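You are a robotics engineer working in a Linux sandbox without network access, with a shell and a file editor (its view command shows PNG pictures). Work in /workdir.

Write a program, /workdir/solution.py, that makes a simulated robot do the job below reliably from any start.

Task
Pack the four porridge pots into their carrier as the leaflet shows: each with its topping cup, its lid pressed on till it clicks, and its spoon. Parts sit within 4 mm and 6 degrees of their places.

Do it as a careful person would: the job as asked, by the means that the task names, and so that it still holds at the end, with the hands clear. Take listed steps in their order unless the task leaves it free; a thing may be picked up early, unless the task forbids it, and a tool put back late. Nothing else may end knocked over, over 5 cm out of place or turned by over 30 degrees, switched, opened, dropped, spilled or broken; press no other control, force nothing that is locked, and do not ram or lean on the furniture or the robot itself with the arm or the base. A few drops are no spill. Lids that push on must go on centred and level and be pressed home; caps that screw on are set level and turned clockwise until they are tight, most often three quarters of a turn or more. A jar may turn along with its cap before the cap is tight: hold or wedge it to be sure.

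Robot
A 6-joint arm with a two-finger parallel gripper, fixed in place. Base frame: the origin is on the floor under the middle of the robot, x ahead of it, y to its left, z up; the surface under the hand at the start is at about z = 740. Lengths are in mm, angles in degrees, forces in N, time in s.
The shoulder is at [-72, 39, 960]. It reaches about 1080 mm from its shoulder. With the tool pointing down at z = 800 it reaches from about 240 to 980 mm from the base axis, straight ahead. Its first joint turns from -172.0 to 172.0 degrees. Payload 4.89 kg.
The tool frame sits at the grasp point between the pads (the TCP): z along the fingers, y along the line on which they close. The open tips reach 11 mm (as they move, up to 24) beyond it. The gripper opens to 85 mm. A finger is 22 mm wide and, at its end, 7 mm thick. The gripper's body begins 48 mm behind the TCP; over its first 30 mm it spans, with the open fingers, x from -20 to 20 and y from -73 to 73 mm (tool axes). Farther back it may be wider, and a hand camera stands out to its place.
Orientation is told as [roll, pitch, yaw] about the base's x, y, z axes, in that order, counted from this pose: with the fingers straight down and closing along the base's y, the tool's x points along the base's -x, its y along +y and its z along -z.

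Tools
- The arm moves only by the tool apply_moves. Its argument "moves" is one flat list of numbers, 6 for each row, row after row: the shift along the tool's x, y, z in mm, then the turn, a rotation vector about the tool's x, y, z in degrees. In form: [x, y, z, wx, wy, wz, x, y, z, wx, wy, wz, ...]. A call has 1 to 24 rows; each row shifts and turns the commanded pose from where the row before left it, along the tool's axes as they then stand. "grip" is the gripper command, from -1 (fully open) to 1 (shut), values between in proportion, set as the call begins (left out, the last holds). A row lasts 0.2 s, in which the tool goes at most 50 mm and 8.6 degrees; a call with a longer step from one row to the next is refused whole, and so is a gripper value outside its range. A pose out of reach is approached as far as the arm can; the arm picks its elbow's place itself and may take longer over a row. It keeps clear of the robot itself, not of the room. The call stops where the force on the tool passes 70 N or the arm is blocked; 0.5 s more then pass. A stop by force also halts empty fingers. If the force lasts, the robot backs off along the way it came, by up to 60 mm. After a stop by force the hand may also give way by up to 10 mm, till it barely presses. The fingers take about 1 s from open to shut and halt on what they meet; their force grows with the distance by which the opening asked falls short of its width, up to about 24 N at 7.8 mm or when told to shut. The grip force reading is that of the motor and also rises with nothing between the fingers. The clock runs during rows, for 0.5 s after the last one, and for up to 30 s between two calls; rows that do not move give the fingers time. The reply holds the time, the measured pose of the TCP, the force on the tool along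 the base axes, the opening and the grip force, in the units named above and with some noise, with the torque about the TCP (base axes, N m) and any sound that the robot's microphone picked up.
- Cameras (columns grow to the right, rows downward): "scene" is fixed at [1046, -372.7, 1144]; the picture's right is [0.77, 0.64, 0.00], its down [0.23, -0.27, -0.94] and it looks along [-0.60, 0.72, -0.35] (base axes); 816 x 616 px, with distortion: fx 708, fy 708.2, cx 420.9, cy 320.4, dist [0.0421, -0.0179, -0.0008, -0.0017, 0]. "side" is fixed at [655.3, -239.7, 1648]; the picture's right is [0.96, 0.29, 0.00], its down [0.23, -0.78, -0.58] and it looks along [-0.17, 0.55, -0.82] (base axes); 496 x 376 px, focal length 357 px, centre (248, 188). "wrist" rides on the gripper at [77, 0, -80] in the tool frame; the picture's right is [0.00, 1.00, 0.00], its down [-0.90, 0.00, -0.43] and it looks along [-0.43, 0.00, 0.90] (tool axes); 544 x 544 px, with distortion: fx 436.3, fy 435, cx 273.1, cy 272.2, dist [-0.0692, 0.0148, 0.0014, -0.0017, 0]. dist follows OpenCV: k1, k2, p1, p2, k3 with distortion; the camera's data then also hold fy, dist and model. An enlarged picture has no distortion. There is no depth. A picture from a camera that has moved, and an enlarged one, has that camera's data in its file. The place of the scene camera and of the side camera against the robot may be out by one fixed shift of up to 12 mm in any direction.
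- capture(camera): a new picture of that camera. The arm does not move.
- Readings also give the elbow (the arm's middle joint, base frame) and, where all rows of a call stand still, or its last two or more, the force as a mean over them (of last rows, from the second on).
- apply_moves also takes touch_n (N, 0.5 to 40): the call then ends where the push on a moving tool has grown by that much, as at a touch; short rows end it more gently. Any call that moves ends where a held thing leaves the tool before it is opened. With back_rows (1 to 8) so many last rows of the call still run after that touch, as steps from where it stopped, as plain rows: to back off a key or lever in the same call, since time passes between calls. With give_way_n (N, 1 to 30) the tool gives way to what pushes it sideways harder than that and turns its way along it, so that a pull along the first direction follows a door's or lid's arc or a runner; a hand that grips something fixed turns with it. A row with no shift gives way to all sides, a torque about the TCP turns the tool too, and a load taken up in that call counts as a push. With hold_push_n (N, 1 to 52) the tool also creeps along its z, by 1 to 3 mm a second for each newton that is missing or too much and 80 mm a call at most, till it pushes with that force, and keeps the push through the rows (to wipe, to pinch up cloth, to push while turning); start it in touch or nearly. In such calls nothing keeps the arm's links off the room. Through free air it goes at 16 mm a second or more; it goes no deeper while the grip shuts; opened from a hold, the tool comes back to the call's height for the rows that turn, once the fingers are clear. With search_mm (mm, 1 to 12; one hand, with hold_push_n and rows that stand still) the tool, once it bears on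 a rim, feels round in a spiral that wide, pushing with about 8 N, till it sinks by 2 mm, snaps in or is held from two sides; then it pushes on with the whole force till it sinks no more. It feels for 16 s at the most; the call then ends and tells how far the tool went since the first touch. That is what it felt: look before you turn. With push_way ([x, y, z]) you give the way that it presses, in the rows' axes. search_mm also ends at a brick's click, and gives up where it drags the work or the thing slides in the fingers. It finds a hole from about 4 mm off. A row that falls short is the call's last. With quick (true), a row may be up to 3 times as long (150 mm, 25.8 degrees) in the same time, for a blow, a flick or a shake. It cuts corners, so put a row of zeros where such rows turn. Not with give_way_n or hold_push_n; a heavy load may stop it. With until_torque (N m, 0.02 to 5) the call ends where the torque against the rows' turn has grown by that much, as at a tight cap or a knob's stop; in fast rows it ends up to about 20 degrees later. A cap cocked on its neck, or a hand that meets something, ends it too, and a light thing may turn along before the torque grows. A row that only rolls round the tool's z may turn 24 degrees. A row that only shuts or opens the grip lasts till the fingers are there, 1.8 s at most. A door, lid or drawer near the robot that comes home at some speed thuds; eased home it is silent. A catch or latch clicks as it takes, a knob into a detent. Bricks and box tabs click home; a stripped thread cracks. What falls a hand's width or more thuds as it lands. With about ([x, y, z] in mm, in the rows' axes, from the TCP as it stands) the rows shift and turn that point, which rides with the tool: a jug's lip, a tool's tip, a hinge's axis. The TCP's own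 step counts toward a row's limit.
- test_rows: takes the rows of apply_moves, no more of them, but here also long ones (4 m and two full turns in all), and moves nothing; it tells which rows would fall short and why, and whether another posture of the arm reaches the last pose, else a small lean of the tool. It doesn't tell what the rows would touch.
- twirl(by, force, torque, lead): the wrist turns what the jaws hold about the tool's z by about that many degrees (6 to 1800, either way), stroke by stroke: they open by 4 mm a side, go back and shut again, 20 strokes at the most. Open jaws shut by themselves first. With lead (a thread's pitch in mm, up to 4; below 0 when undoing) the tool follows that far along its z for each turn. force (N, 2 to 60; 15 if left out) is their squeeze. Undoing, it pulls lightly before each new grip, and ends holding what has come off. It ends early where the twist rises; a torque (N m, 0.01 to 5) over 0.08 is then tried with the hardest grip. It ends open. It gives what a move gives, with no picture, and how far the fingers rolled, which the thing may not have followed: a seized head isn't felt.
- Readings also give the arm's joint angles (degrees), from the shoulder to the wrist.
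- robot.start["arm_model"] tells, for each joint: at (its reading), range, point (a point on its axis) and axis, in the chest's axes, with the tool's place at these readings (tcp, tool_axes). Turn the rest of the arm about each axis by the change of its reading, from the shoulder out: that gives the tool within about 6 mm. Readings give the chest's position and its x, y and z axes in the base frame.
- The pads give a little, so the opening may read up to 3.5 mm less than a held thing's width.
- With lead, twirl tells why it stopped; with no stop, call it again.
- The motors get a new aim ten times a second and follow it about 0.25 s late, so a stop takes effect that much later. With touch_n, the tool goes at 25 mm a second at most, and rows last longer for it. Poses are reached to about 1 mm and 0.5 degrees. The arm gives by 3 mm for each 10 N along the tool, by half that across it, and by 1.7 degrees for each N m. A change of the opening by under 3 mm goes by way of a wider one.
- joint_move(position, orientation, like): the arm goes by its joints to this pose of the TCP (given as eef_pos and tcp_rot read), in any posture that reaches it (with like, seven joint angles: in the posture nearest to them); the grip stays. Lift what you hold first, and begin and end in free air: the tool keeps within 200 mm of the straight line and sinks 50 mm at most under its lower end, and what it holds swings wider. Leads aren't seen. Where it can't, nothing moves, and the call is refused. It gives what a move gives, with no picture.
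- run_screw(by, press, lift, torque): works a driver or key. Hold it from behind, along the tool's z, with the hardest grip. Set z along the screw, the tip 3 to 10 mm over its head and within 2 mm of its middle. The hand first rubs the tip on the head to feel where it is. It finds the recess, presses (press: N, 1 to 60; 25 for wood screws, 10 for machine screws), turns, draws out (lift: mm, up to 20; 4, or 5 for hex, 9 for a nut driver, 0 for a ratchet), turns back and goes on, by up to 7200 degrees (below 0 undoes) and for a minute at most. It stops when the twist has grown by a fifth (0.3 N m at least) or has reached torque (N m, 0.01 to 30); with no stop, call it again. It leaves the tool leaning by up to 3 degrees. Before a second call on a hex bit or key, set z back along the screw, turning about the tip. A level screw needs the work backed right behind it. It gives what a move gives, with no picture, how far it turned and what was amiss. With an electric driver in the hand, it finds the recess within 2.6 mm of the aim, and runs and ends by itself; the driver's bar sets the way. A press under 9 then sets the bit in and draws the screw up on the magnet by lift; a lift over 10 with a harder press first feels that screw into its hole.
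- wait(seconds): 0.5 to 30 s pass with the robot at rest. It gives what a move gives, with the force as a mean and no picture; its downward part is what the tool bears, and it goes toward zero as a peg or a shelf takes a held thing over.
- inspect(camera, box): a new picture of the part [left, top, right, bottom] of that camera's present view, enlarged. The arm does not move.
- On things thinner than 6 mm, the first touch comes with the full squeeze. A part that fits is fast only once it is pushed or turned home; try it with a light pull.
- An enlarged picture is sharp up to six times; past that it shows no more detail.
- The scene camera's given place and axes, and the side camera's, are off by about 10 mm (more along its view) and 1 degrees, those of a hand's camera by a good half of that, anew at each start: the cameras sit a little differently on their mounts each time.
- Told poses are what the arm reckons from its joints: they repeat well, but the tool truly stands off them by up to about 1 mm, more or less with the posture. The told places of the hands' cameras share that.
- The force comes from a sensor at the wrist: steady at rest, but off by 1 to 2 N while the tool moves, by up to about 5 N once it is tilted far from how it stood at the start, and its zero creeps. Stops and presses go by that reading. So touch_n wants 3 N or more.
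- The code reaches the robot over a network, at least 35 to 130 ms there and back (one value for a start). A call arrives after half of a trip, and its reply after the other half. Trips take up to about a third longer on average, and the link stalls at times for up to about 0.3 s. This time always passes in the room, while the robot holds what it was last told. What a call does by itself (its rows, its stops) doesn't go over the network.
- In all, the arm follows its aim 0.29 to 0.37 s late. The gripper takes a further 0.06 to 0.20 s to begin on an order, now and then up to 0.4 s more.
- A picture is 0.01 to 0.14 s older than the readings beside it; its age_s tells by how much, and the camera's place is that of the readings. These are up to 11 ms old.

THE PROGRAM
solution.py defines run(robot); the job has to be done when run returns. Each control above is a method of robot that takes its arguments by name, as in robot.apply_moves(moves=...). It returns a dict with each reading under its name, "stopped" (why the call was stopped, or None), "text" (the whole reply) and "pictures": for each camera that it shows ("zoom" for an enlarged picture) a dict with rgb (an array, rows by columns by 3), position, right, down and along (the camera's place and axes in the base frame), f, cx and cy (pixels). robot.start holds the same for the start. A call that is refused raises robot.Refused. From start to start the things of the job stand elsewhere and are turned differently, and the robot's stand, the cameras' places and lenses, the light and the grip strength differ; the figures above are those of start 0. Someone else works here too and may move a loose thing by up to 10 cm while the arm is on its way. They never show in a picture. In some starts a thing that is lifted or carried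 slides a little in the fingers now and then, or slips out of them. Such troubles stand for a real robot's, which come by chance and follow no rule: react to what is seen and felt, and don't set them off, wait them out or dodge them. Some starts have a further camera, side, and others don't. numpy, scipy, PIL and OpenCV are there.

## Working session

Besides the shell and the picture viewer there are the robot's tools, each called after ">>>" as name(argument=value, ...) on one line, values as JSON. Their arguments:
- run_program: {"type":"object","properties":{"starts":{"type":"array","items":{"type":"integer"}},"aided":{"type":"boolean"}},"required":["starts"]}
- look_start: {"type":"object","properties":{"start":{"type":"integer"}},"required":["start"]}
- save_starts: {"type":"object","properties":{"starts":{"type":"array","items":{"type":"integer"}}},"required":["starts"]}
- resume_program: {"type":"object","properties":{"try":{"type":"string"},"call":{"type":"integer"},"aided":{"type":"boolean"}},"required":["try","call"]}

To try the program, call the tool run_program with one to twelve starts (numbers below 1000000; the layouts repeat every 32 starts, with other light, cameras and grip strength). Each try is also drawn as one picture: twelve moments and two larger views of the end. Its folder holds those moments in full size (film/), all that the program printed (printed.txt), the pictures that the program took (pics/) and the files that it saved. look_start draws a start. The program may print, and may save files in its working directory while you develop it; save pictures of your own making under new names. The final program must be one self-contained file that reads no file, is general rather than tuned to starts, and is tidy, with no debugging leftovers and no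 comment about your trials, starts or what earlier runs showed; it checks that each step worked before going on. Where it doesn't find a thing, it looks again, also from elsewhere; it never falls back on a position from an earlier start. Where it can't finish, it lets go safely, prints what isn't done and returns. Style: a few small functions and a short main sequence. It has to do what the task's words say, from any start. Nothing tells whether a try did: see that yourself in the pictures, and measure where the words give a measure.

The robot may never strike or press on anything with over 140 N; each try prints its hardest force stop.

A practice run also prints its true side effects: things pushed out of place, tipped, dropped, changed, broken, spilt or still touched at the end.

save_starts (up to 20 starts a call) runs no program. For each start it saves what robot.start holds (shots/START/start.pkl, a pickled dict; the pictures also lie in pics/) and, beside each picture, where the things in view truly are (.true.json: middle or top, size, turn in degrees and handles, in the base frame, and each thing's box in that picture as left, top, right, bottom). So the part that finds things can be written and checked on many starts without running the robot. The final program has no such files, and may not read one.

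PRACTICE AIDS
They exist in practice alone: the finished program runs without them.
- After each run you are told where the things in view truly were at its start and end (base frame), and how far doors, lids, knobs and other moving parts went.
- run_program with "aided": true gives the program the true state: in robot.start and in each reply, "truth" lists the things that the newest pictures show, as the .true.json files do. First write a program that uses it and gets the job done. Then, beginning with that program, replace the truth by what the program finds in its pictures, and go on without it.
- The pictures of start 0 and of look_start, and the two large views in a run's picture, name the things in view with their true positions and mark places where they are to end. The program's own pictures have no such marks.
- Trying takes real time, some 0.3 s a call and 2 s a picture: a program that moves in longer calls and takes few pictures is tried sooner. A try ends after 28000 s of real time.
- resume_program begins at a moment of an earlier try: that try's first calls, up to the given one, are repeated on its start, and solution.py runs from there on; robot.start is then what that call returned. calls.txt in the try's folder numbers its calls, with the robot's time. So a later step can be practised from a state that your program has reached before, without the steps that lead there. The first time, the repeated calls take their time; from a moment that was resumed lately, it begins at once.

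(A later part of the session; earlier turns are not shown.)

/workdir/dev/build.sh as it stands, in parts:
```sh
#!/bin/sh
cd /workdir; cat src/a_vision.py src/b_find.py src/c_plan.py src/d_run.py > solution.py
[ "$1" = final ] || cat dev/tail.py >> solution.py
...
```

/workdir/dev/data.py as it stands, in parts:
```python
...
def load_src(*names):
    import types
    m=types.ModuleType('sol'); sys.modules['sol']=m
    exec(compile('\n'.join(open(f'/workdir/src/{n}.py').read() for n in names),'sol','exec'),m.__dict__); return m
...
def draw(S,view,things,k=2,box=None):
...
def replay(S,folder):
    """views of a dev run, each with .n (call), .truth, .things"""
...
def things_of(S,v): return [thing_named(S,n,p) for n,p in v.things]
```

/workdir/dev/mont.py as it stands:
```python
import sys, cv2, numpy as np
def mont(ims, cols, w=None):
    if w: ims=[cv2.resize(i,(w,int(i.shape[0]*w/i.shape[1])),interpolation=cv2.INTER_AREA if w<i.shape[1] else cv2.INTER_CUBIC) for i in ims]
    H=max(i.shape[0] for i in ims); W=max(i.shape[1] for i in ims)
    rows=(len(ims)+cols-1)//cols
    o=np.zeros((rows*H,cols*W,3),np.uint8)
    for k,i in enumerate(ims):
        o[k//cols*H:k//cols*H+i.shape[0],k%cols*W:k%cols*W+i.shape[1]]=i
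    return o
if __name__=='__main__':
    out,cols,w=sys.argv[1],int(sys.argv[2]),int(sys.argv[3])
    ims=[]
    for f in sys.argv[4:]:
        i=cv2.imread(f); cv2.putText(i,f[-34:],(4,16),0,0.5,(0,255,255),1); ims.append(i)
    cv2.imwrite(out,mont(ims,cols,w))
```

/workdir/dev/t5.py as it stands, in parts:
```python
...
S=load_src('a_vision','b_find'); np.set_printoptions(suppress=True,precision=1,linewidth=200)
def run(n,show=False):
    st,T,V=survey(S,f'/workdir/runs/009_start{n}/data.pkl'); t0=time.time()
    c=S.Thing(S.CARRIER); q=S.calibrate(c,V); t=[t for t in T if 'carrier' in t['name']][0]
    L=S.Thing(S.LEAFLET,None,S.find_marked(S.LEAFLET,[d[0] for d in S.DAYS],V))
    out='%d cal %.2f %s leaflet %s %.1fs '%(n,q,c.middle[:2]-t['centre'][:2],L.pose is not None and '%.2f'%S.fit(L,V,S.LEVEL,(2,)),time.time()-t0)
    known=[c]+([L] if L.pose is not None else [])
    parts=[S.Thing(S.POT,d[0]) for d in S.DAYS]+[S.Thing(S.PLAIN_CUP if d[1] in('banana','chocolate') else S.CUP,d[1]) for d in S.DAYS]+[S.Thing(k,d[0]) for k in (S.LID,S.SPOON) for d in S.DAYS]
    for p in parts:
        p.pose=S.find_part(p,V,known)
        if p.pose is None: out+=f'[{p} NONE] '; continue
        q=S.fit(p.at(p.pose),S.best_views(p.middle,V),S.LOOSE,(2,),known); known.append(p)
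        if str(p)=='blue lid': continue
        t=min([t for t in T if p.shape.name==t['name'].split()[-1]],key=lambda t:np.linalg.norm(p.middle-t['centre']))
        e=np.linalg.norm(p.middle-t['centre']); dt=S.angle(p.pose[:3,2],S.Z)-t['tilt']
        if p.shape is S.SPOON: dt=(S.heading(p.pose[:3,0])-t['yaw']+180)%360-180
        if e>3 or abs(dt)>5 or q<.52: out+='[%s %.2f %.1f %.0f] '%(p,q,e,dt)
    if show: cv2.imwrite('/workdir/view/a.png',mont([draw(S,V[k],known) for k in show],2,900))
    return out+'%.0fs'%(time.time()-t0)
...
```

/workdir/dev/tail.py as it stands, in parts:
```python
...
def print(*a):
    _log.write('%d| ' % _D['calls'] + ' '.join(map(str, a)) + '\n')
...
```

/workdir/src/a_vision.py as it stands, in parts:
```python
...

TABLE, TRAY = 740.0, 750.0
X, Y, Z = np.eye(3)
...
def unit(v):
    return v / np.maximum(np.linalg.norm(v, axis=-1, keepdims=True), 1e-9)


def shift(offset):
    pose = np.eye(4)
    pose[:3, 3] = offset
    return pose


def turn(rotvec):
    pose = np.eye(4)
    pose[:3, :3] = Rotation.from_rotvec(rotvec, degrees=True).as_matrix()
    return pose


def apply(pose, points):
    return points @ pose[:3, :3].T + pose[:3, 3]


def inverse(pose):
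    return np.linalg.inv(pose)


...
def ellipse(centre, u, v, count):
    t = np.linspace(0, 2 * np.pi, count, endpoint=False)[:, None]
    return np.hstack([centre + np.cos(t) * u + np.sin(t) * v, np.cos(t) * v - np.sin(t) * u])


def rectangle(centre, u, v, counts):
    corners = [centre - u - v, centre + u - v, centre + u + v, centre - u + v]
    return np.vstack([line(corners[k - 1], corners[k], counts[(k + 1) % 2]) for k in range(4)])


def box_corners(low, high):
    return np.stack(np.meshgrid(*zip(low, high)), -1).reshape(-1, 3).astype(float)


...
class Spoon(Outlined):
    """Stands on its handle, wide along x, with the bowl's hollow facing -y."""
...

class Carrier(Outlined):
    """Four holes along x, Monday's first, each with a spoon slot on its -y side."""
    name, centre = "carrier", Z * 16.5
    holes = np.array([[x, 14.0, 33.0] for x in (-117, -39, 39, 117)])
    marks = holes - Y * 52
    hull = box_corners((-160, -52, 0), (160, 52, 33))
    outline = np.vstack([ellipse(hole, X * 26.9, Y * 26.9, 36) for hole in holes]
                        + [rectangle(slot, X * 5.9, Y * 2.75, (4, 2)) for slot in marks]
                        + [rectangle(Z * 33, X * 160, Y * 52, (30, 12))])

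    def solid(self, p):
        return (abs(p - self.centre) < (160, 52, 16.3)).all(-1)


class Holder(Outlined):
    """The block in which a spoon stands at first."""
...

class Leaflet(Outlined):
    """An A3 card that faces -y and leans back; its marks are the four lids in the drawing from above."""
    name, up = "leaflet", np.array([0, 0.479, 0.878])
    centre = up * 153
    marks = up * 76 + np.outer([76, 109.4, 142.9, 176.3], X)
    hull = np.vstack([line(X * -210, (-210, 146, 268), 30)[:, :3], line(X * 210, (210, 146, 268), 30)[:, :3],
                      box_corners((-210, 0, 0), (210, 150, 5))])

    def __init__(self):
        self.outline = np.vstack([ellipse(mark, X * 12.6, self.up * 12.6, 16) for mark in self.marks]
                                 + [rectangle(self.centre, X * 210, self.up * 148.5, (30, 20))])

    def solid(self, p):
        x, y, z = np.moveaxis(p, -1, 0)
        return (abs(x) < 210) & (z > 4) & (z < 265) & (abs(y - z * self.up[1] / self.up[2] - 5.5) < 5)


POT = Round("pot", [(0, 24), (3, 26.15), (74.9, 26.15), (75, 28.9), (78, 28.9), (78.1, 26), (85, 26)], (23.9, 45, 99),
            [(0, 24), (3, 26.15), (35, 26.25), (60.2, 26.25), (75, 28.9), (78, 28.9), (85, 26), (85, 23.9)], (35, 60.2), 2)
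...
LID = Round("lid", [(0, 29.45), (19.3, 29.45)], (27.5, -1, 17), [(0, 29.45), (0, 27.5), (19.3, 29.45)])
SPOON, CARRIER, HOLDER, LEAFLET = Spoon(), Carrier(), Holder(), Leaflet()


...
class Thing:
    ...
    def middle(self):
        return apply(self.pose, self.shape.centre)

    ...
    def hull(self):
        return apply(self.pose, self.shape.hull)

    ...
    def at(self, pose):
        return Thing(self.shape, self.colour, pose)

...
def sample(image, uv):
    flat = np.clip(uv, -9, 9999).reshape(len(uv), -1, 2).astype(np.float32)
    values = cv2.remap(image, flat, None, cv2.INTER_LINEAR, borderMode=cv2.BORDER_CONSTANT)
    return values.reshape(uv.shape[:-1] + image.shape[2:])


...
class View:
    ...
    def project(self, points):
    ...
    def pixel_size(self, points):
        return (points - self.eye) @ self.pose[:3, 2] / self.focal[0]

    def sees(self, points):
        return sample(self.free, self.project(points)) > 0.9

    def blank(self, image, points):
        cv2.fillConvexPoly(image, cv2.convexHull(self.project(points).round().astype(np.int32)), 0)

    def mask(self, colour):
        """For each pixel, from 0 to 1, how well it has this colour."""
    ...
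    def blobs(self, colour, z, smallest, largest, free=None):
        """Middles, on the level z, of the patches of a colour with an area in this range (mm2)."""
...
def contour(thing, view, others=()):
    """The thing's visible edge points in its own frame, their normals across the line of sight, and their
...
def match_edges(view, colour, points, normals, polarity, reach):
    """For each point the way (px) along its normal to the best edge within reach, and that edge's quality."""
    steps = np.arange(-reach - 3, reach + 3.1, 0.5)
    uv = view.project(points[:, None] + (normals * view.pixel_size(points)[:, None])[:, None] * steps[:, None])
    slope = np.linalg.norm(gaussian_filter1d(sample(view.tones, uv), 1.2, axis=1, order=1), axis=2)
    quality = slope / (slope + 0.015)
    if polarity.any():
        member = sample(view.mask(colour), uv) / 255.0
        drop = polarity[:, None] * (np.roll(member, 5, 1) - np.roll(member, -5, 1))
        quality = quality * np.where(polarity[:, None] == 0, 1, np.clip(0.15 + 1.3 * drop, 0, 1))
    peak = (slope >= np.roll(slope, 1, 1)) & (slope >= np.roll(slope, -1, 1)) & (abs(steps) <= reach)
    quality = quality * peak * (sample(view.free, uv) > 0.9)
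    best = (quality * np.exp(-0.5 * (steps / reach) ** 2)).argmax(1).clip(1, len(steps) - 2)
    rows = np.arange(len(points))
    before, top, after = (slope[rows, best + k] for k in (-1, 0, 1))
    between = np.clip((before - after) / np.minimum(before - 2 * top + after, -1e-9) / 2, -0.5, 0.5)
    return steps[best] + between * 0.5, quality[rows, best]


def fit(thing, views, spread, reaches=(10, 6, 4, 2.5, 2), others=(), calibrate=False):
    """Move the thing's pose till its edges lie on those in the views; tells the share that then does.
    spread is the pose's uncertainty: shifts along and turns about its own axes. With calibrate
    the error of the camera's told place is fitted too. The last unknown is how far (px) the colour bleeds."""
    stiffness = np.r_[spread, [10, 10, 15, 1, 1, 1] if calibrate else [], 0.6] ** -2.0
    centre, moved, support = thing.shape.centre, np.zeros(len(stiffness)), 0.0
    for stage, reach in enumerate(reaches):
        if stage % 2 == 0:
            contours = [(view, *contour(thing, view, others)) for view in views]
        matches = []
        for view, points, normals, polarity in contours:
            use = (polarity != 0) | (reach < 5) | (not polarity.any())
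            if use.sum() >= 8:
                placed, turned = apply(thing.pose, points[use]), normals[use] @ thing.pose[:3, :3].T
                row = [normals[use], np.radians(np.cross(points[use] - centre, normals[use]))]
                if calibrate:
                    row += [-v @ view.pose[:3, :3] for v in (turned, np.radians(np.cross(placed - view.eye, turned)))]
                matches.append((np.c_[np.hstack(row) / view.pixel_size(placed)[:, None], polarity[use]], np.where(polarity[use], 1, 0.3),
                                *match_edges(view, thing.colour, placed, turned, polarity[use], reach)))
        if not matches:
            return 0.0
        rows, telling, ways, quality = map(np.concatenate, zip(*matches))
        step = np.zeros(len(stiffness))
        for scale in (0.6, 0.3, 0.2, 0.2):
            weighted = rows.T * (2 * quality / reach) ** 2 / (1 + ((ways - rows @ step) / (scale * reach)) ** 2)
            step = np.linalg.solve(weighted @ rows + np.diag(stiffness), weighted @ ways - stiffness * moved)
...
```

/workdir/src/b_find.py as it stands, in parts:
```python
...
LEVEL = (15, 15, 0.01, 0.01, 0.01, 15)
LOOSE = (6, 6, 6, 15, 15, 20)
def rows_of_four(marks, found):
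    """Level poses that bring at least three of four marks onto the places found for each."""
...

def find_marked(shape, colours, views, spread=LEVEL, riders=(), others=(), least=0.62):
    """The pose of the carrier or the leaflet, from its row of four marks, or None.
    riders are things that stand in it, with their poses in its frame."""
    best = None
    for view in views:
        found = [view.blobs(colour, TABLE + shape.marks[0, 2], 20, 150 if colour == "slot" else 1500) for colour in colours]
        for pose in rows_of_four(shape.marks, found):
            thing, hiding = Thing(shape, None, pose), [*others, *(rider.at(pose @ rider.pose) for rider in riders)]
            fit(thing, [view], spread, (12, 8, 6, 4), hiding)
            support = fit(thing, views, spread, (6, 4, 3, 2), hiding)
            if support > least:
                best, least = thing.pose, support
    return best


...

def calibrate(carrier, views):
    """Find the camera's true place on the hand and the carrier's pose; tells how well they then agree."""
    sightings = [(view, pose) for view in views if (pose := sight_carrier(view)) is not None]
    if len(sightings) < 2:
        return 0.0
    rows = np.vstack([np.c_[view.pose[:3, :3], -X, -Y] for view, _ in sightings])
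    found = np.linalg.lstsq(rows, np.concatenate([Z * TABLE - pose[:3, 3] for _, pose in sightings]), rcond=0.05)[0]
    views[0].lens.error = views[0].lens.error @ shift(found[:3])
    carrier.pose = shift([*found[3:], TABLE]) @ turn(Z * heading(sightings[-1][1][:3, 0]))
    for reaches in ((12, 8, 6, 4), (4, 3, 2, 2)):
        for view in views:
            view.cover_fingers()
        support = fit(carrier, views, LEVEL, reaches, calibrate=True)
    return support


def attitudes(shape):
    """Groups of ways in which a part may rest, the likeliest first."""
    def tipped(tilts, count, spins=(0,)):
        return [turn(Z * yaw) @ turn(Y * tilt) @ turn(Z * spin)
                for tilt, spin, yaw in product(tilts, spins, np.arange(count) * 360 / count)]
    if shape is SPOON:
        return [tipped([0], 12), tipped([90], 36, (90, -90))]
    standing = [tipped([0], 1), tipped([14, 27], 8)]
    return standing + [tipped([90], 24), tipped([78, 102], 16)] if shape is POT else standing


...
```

View /workdir/view/a.png

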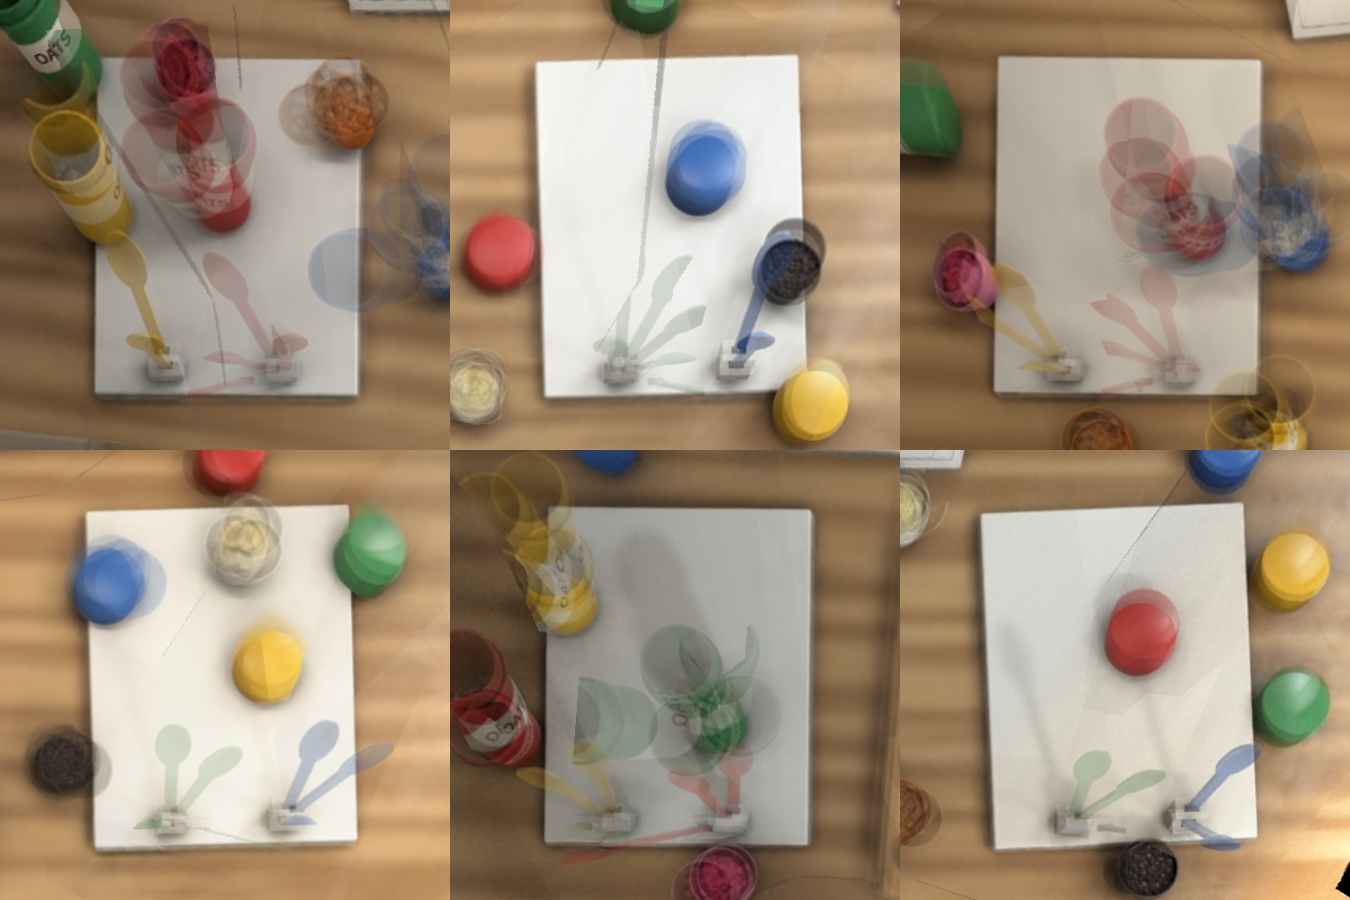

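```bash
cd /workdir && cp -r src src_v1 && python3 - <<'EOF'
import re
p='src/a_vision.py'; s=open(p).read()
s=s.replace("TABLE, TRAY = 740.0, 750.0","TABLE, TRAY_TOP = 740.0, 750.0")
a=s.index("class Carrier(Outlined):"); b=s.index("class Leaflet(Outlined):")
s=s[:a]+'''class Block(Outlined):
    """A box that stands on its origin, with the outlines of the openings in its top."""

    def __init__(self, name, half_x, half_y, height, *openings):
        self.name, self.centre, self.half = name, Z * height / 2, np.array([half_x, half_y, height / 2])
        self.hull = box_corners(self.centre - self.half, self.centre + self.half)
        counts = (int(half_x / 6) + 4, int(half_y / 6) + 4)
        self.outline = np.vstack([rectangle(Z * height, X * half_x, Y * half_y, counts), *openings])

    def solid(self, p):
        return (abs(p - self.centre) < self.half - Z * 0.2).all(-1)


'''+s[b:]
s=s.replace('''SPOON, CARRIER, HOLDER, LEAFLET = Spoon(), Carrier(), Holder(), Leaflet()
''','''SPOON, LEAFLET = Spoon(), Leaflet()
HOLES = np.array([[x, 14.0, 33.0] for x in (-117, -39, 39, 117)])
SLOTS = HOLES - Y * 52
CARRIER = Block("carrier", 160, 52, 33, *(ellipse(hole, X * 26.9, Y * 26.9, 36) for hole in HOLES),
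                *(rectangle(slot, X * 5.9, Y * 2.75, (4, 2)) for slot in SLOTS))
HOLDER = Block("holder", 13.75, 8.75, 20, rectangle(Z * 20, X * 6.25, Y * 3.1, (16, 8)))
TRAY = Block("tray", 116, 150, 10)
''')
s=s.replace('''    def sees(self, points):''','''    def grain(self, points):
        """The step in which edges are sought: a pixel, but never finer than the shapes are known."""
        return np.hypot(self.pixel_size(points), 0.35)

    def sees(self, points):''')
s=s.replace("(normals * view.pixel_size(points)[:, None])","(normals * view.grain(points)[:, None])")
s=s.replace("np.hstack(row) / view.pixel_size(placed)[:, None]","np.hstack(row) / view.grain(placed)[:, None]")
s=s.replace("the way (px) along","the way (in grains) along").replace("how far (px) the colour bleeds","how far the colour bleeds")
open(p,'w').write(s)

p='src/b_find.py'; s=open(p).read()
s=re.sub(r'\bTRAY\b','TRAY_TOP',s)
a=s.index("def find_marked("); b=s.index("def calibrate(")
s=s[:a]+'''def find_marked(shape, marks, colours, views, spread=LEVEL, riders=(), others=(), least=0.62):
    """The pose of the carrier or the leaflet, from its row of four marks, or None.
    riders are things that stand in it, with their poses in its frame."""
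    best = None
    for view in views:
        found = [view.blobs(colour, TABLE + marks[0, 2], 20, 150 if colour == "slot" else 1500) for colour in colours]
        for pose in rows_of_four(marks, found):
            thing, hiding = Thing(shape, None, pose), [*others, *(rider.at(pose @ rider.pose) for rider in riders)]
            fit(thing, [view], spread, (12, 8, 6, 4), hiding)
            support = fit(thing, views, spread, (6, 4, 3, 2), hiding)
            if support > least:
                best, least = thing.pose, support
    return best


def sight_carrier(view):
    """The carrier's pose in one view of a camera whose place is still in doubt."""
    return find_marked(CARRIER, SLOTS, ["slot"] * 4, [view], (15, 15, 20, 1, 1, 6), least=0.68)


'''+s[b:]
a=s.index("def attitudes(")
s=s[:a]+'''def find_trays(spoons, views, others):
    """The trays under the spoons that stand in their holders, and those holders."""
    trays, holders = [], []
    for spoon in spoons:
        if spoon.pose is not None and spoon.tilt < 20:
            holders.append(Thing(HOLDER, None, spoon.pose))
            for side in (-50, 50):
                tray = Thing(TRAY, None, spoon.pose @ shift([side, 128, -10]))
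                if fit(tray, views, LEVEL, (14, 10, 6, 4, 3), others) > 0.6:
                    trays.append(tray)
    return trays + holders


def tipped(tilts, count, spins=(0,)):
    """Attitudes with these tilts, each in so many directions."""
    return [turn(Z * yaw) @ turn(Y * tilt) @ turn(Z * spin)
            for tilt, spin, yaw in product(tilts, spins, np.arange(count) * 360 / count)]


def attitudes(shape):
    """Groups of ways in which a part may rest, the likeliest first."""
    if shape is SPOON:
        return [tipped([0], 12), tipped([90], 36, (90, -90)), tipped([45, 68, 112, 135], 24, (90, -90))]
    if shape is POT:
        return [tipped([0], 1), tipped([14, 27], 8), tipped([90], 24), tipped([50, 75, 105], 16) + tipped([180], 1)]
    return [tipped([0], 1), tipped([14, 27], 8), tipped([50, 72, 90], 16) + tipped([180], 1)]


def rested(thing, place):
    """The thing's pose, turned as it is, with its middle over the place and its lowest point on it."""
    return shift(place - np.r_[thing.middle[:2], thing.hull[:, 2].min()]) @ thing.pose


def freedom(part):
    """A spoon can only stand in a holder or a slot; anything else may rest at a slant."""
    return (6, 6, 0.01, 1, 1, 15) if part.shape is SPOON and part.tilt < 20 else LOOSE


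def colour_patches(part, views, others, level):
    """Places on a level where the views show the part's colour, other than on things that are known."""
    spots = []
    for view in views:
        free = view.free.copy()
        for other in others:
            if other.colour == part.colour or other.shape is LEAFLET:
                view.blank(free, other.hull)
        spots += list(view.blobs(part.colour, level + min(10 + part.shape.centre[2], 45), 90, 7000, free))
    spots, places = np.reshape(spots, (-1, 3)), []
    spots = spots[np.hypot(spots[:, 0], spots[:, 1]) < 1250]
    while len(spots) and len(places) < 24:
        near = np.linalg.norm(spots[:, None] - spots, axis=2) < 35
        cluster = near[near.sum(1).argmax()]
        places.append(np.r_[spots[cluster, :2].mean(0), level])
        spots = spots[~cluster]
    return places


def best_shift(thing, views, others):
    """Slide the thing to where its outline best parts its colour from the rest; tells how well."""
    lifts = [10] if thing.shape is SPOON and thing.tilt < 20 else [0, 10]
    shifts = np.array(list(product(range(-45, 46, 3), range(-45, 46, 3), lifts)), float)
    total, count = np.zeros(len(shifts)), 25
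    for view in views:
        points, normals, polarity = contour(thing, view, others)
        keep = np.flatnonzero(polarity)[::2]
        moves = view.project(thing.middle + shifts) - view.project(thing.middle)
        for offset, sign in ((-1.7, 1), (3.5, -1)) if len(keep) else ():
            uv = view.project(apply(thing.pose, points[keep] + offset * polarity[keep, None] * normals[keep]))
            total += sample(view.mask(thing.colour), uv + moves[:, None]).sum(1) / 255 * sign
        count += len(keep)
    thing.pose = shift(shifts[total.argmax()]) @ thing.pose
    return total.max() / count


def best_views(place, views):
    """The four views that show most of the room around the place from nearest."""
    around = place + np.array(list(product((-35, 0, 35), repeat=3)))
    shown = [(view.sees(around).mean(), view) for view in views]
    shown.sort(key=lambda pair: -pair[0] ** 2 / np.linalg.norm(pair[1].eye - place))
    return [view for share, view in shown[:4] if share > 0.25]


def plausible(thing, others):
    """Whether the thing rests on something and doesn't share its room with another part."""
    tops = [other.hull[:, 2].max() for other in others if np.linalg.norm((other.middle - thing.middle)[:2]) < 170]
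    return TABLE - 7 < thing.hull[:, 2].min() < max([TRAY_TOP, *tops]) + 10 and not any(
        other.shape.name == thing.shape.name and np.linalg.norm(other.middle - thing.middle) < 15 for other in others)


def settle(part, eye):
    """Slide the part along the line of sight, where its place is least sure, till it rests on the table or a tray."""
    low, sight = part.hull[:, 2].min(), unit(part.middle - eye)
    gap = min((TABLE - low, TRAY_TOP - low), key=abs)
    if abs(gap) < 4.5 and sight[2] < -0.5:
        part.pose = shift(sight * gap / sight[2]) @ part.pose


def find_part(part, views, others):
    """The part's pose wherever the views show it, on the table or on top of the carrier and its pots; or None."""
    carrier, best, least = next(other for other in others if other.shape is CARRIER), None, 0.42
    for level, group in product((TABLE, TABLE + 33, TABLE + 70, TABLE + 98), attitudes(part.shape)):
        guesses = []
        for place in colour_patches(part, views, others, level):
            near = [other for other in others if np.linalg.norm(other.middle - place) < 250]
            for attitude in group if level == TABLE or carrier in near else ():
                guess = part.at(rested(part.at(attitude), place))
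                guesses.append((best_shift(guess, best_views(guess.middle, views)[:3], near), guess))
        for _, guess in sorted(guesses, key=lambda scored: -scored[0])[:4]:
            chosen = best_views(guess.middle, views)
            fit(guess, chosen, freedom(guess), (8, 6, 6, 5), others)
            support = fit(guess, chosen, freedom(guess), (5, 4, 3, 2), others)
            if support > least and plausible(guess, others):
                best, least, margin = guess.pose, support, 0.03
        if least > (0.52 if part.shape is SPOON else 0.62):
            break
    return best
'''
s=s.replace('''best, least, margin = guess.pose, support, 0.03''','''best, least = guess.pose, support + 0.03''').replace("if least > (0.52 if part.shape is SPOON else 0.62):","if least > (0.55 if part.shape is SPOON else 0.65):")
open(p,'w').write(s)
EOF
sed -i 's/S.find_marked(S.LEAFLET,/S.find_marked(S.LEAFLET,S.LEAFLET.marks,/' dev/t5.py
python3 - <<'EOF'
p='/workdir/dev/t5.py'; s=open(p).read()
s=s.replace("    if show:","    tr=S.find_trays(parts[12:],V,known); out+=' trays '+' '.join('%.2f'%S.fit(t,V,S.LEVEL,(3,),known) for t in tr if t.shape is S.TRAY)+' '; known+=tr\n    if show:")
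open(p,'w').write(s)
EOF
cd dev && python3 t5.py
```

```text
32 cal 0.94 [ 0.9 -0.8] leaflet 0.81 2.5s  trays 0.62 0.60 0.65 0.63 10s
33 cal 0.95 [ 0.8 -0.5] leaflet 0.73 2.9s  trays 0.64 12s
34 cal 0.93 [-0.1 -0.6] leaflet 0.80 2.7s [chocolate cup 0.68 1.8 6]  trays 0.63 16s
37 cal 0.95 [-0.6 -0.8] leaflet 0.75 2.7s [yellow spoon 0.50 2.7 -2]  trays 0.63 0.64 0.66 57s
39 cal 0.96 [-0.4  0.4] leaflet 0.80 2.7s  trays  17s
40 cal 0.93 [0.8 0.6] leaflet 0.80 2.7s  trays  19s
41 cal 0.92 [-1.4  1.1] leaflet 0.81 2.6s [chocolate cup 0.61 2.2 5]  trays 0.61 37s
42 cal 0.95 [0.2 0.6] leaflet 0.80 3.3s  trays 0.63 11s
43 cal 0.93 [-0.2  0.4] leaflet 0.78 3.0s [chocolate cup 0.76 5.0 -1]  trays  20s
44 cal 0.95 [ 0.  -0.3] leaflet 0.73 2.7s [blue spoon 0.46 1.5 -1]  trays 0.60 0.63 16s
47 cal 0.94 [0.2 1.1] leaflet 0.79 2.8s  trays  22s
48 cal 0.94 [-0.   1.5] leaflet 0.74 2.2s [raspberry cup 0.70 1.2 -6]  trays  17s
```

```bash
cd /workdir/dev && cat > t14.py <<'EOF'
from data import *
S=load_src('a_vision','b_find'); np.set_printoptions(suppress=True,precision=1,linewidth=200)
for n in (1,7,9,11):
  ns,get=replay(S,f'/workdir/runs/014_start{n}'); V=[get(k) for k in ns if k<=25]; T=things_of(S,get([k for k in ns if k>25][0]))
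  sp=[t for t in T if t.shape is S.SPOON]
  for a,b in (sp[:2],sp[2:]):
    pose=a.pose.copy(); pose[:3,3]=(a.pose[:3,3]+b.pose[:3,3])/2; out=[]
    for hx,hy in ((114,150),(115,149),(115,150),(115,151),(116,150),(117,150),(115,148)):
        t=S.Thing(S.Block('tray',hx,hy,10),None,pose@S.shift([0,128,-10])); out.append('%.2f'%S.fit(t,V,S.LEVEL,(14,10,6,4,3),T))
    print(n,out,(S.inverse(pose)@t.pose)[:3,3])
t=S.Thing(S.Block('tray',115,150,10),None,t.pose); B=S.best_views(t.middle,V)
cv2.imwrite('/workdir/view/a.png',mont([draw(S,v,[t],2) for v in B[:2]],2,800))
EOF
python3 t14.py
```

```text
1 ['0.63', '0.65', '0.63', '0.54', '0.66', '0.74', '0.56'] [  4.1 127.8 -10. ]
1 ['0.68', '0.69', '0.69', '0.57', '0.73', '0.80', '0.57'] [ -5.6 128.3 -10. ]
7 ['0.56', '0.60', '0.54', '0.56', '0.59', '0.68', '0.46'] [  3.9 128.7 -10. ]
7 ['0.63', '0.64', '0.62', '0.66', '0.66', '0.74', '0.54'] [ -5.5 130.5 -10. ]
9 ['0.67', '0.65', '0.65', '0.69', '0.65', '0.73', '0.61'] [  4.5 130.5 -10. ]
9 ['0.68', '0.70', '0.66', '0.70', '0.69', '0.79', '0.64'] [ -7.7 130.7 -10. ]
11 ['0.54', '0.55', '0.54', '0.60', '0.56', '0.68', '0.44'] [  5.6 128.7 -10. ]
11 ['0.63', '0.60', '0.63', '0.65', '0.68', '0.80', '0.56'] [ -6.9 131.2 -10. ]
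```

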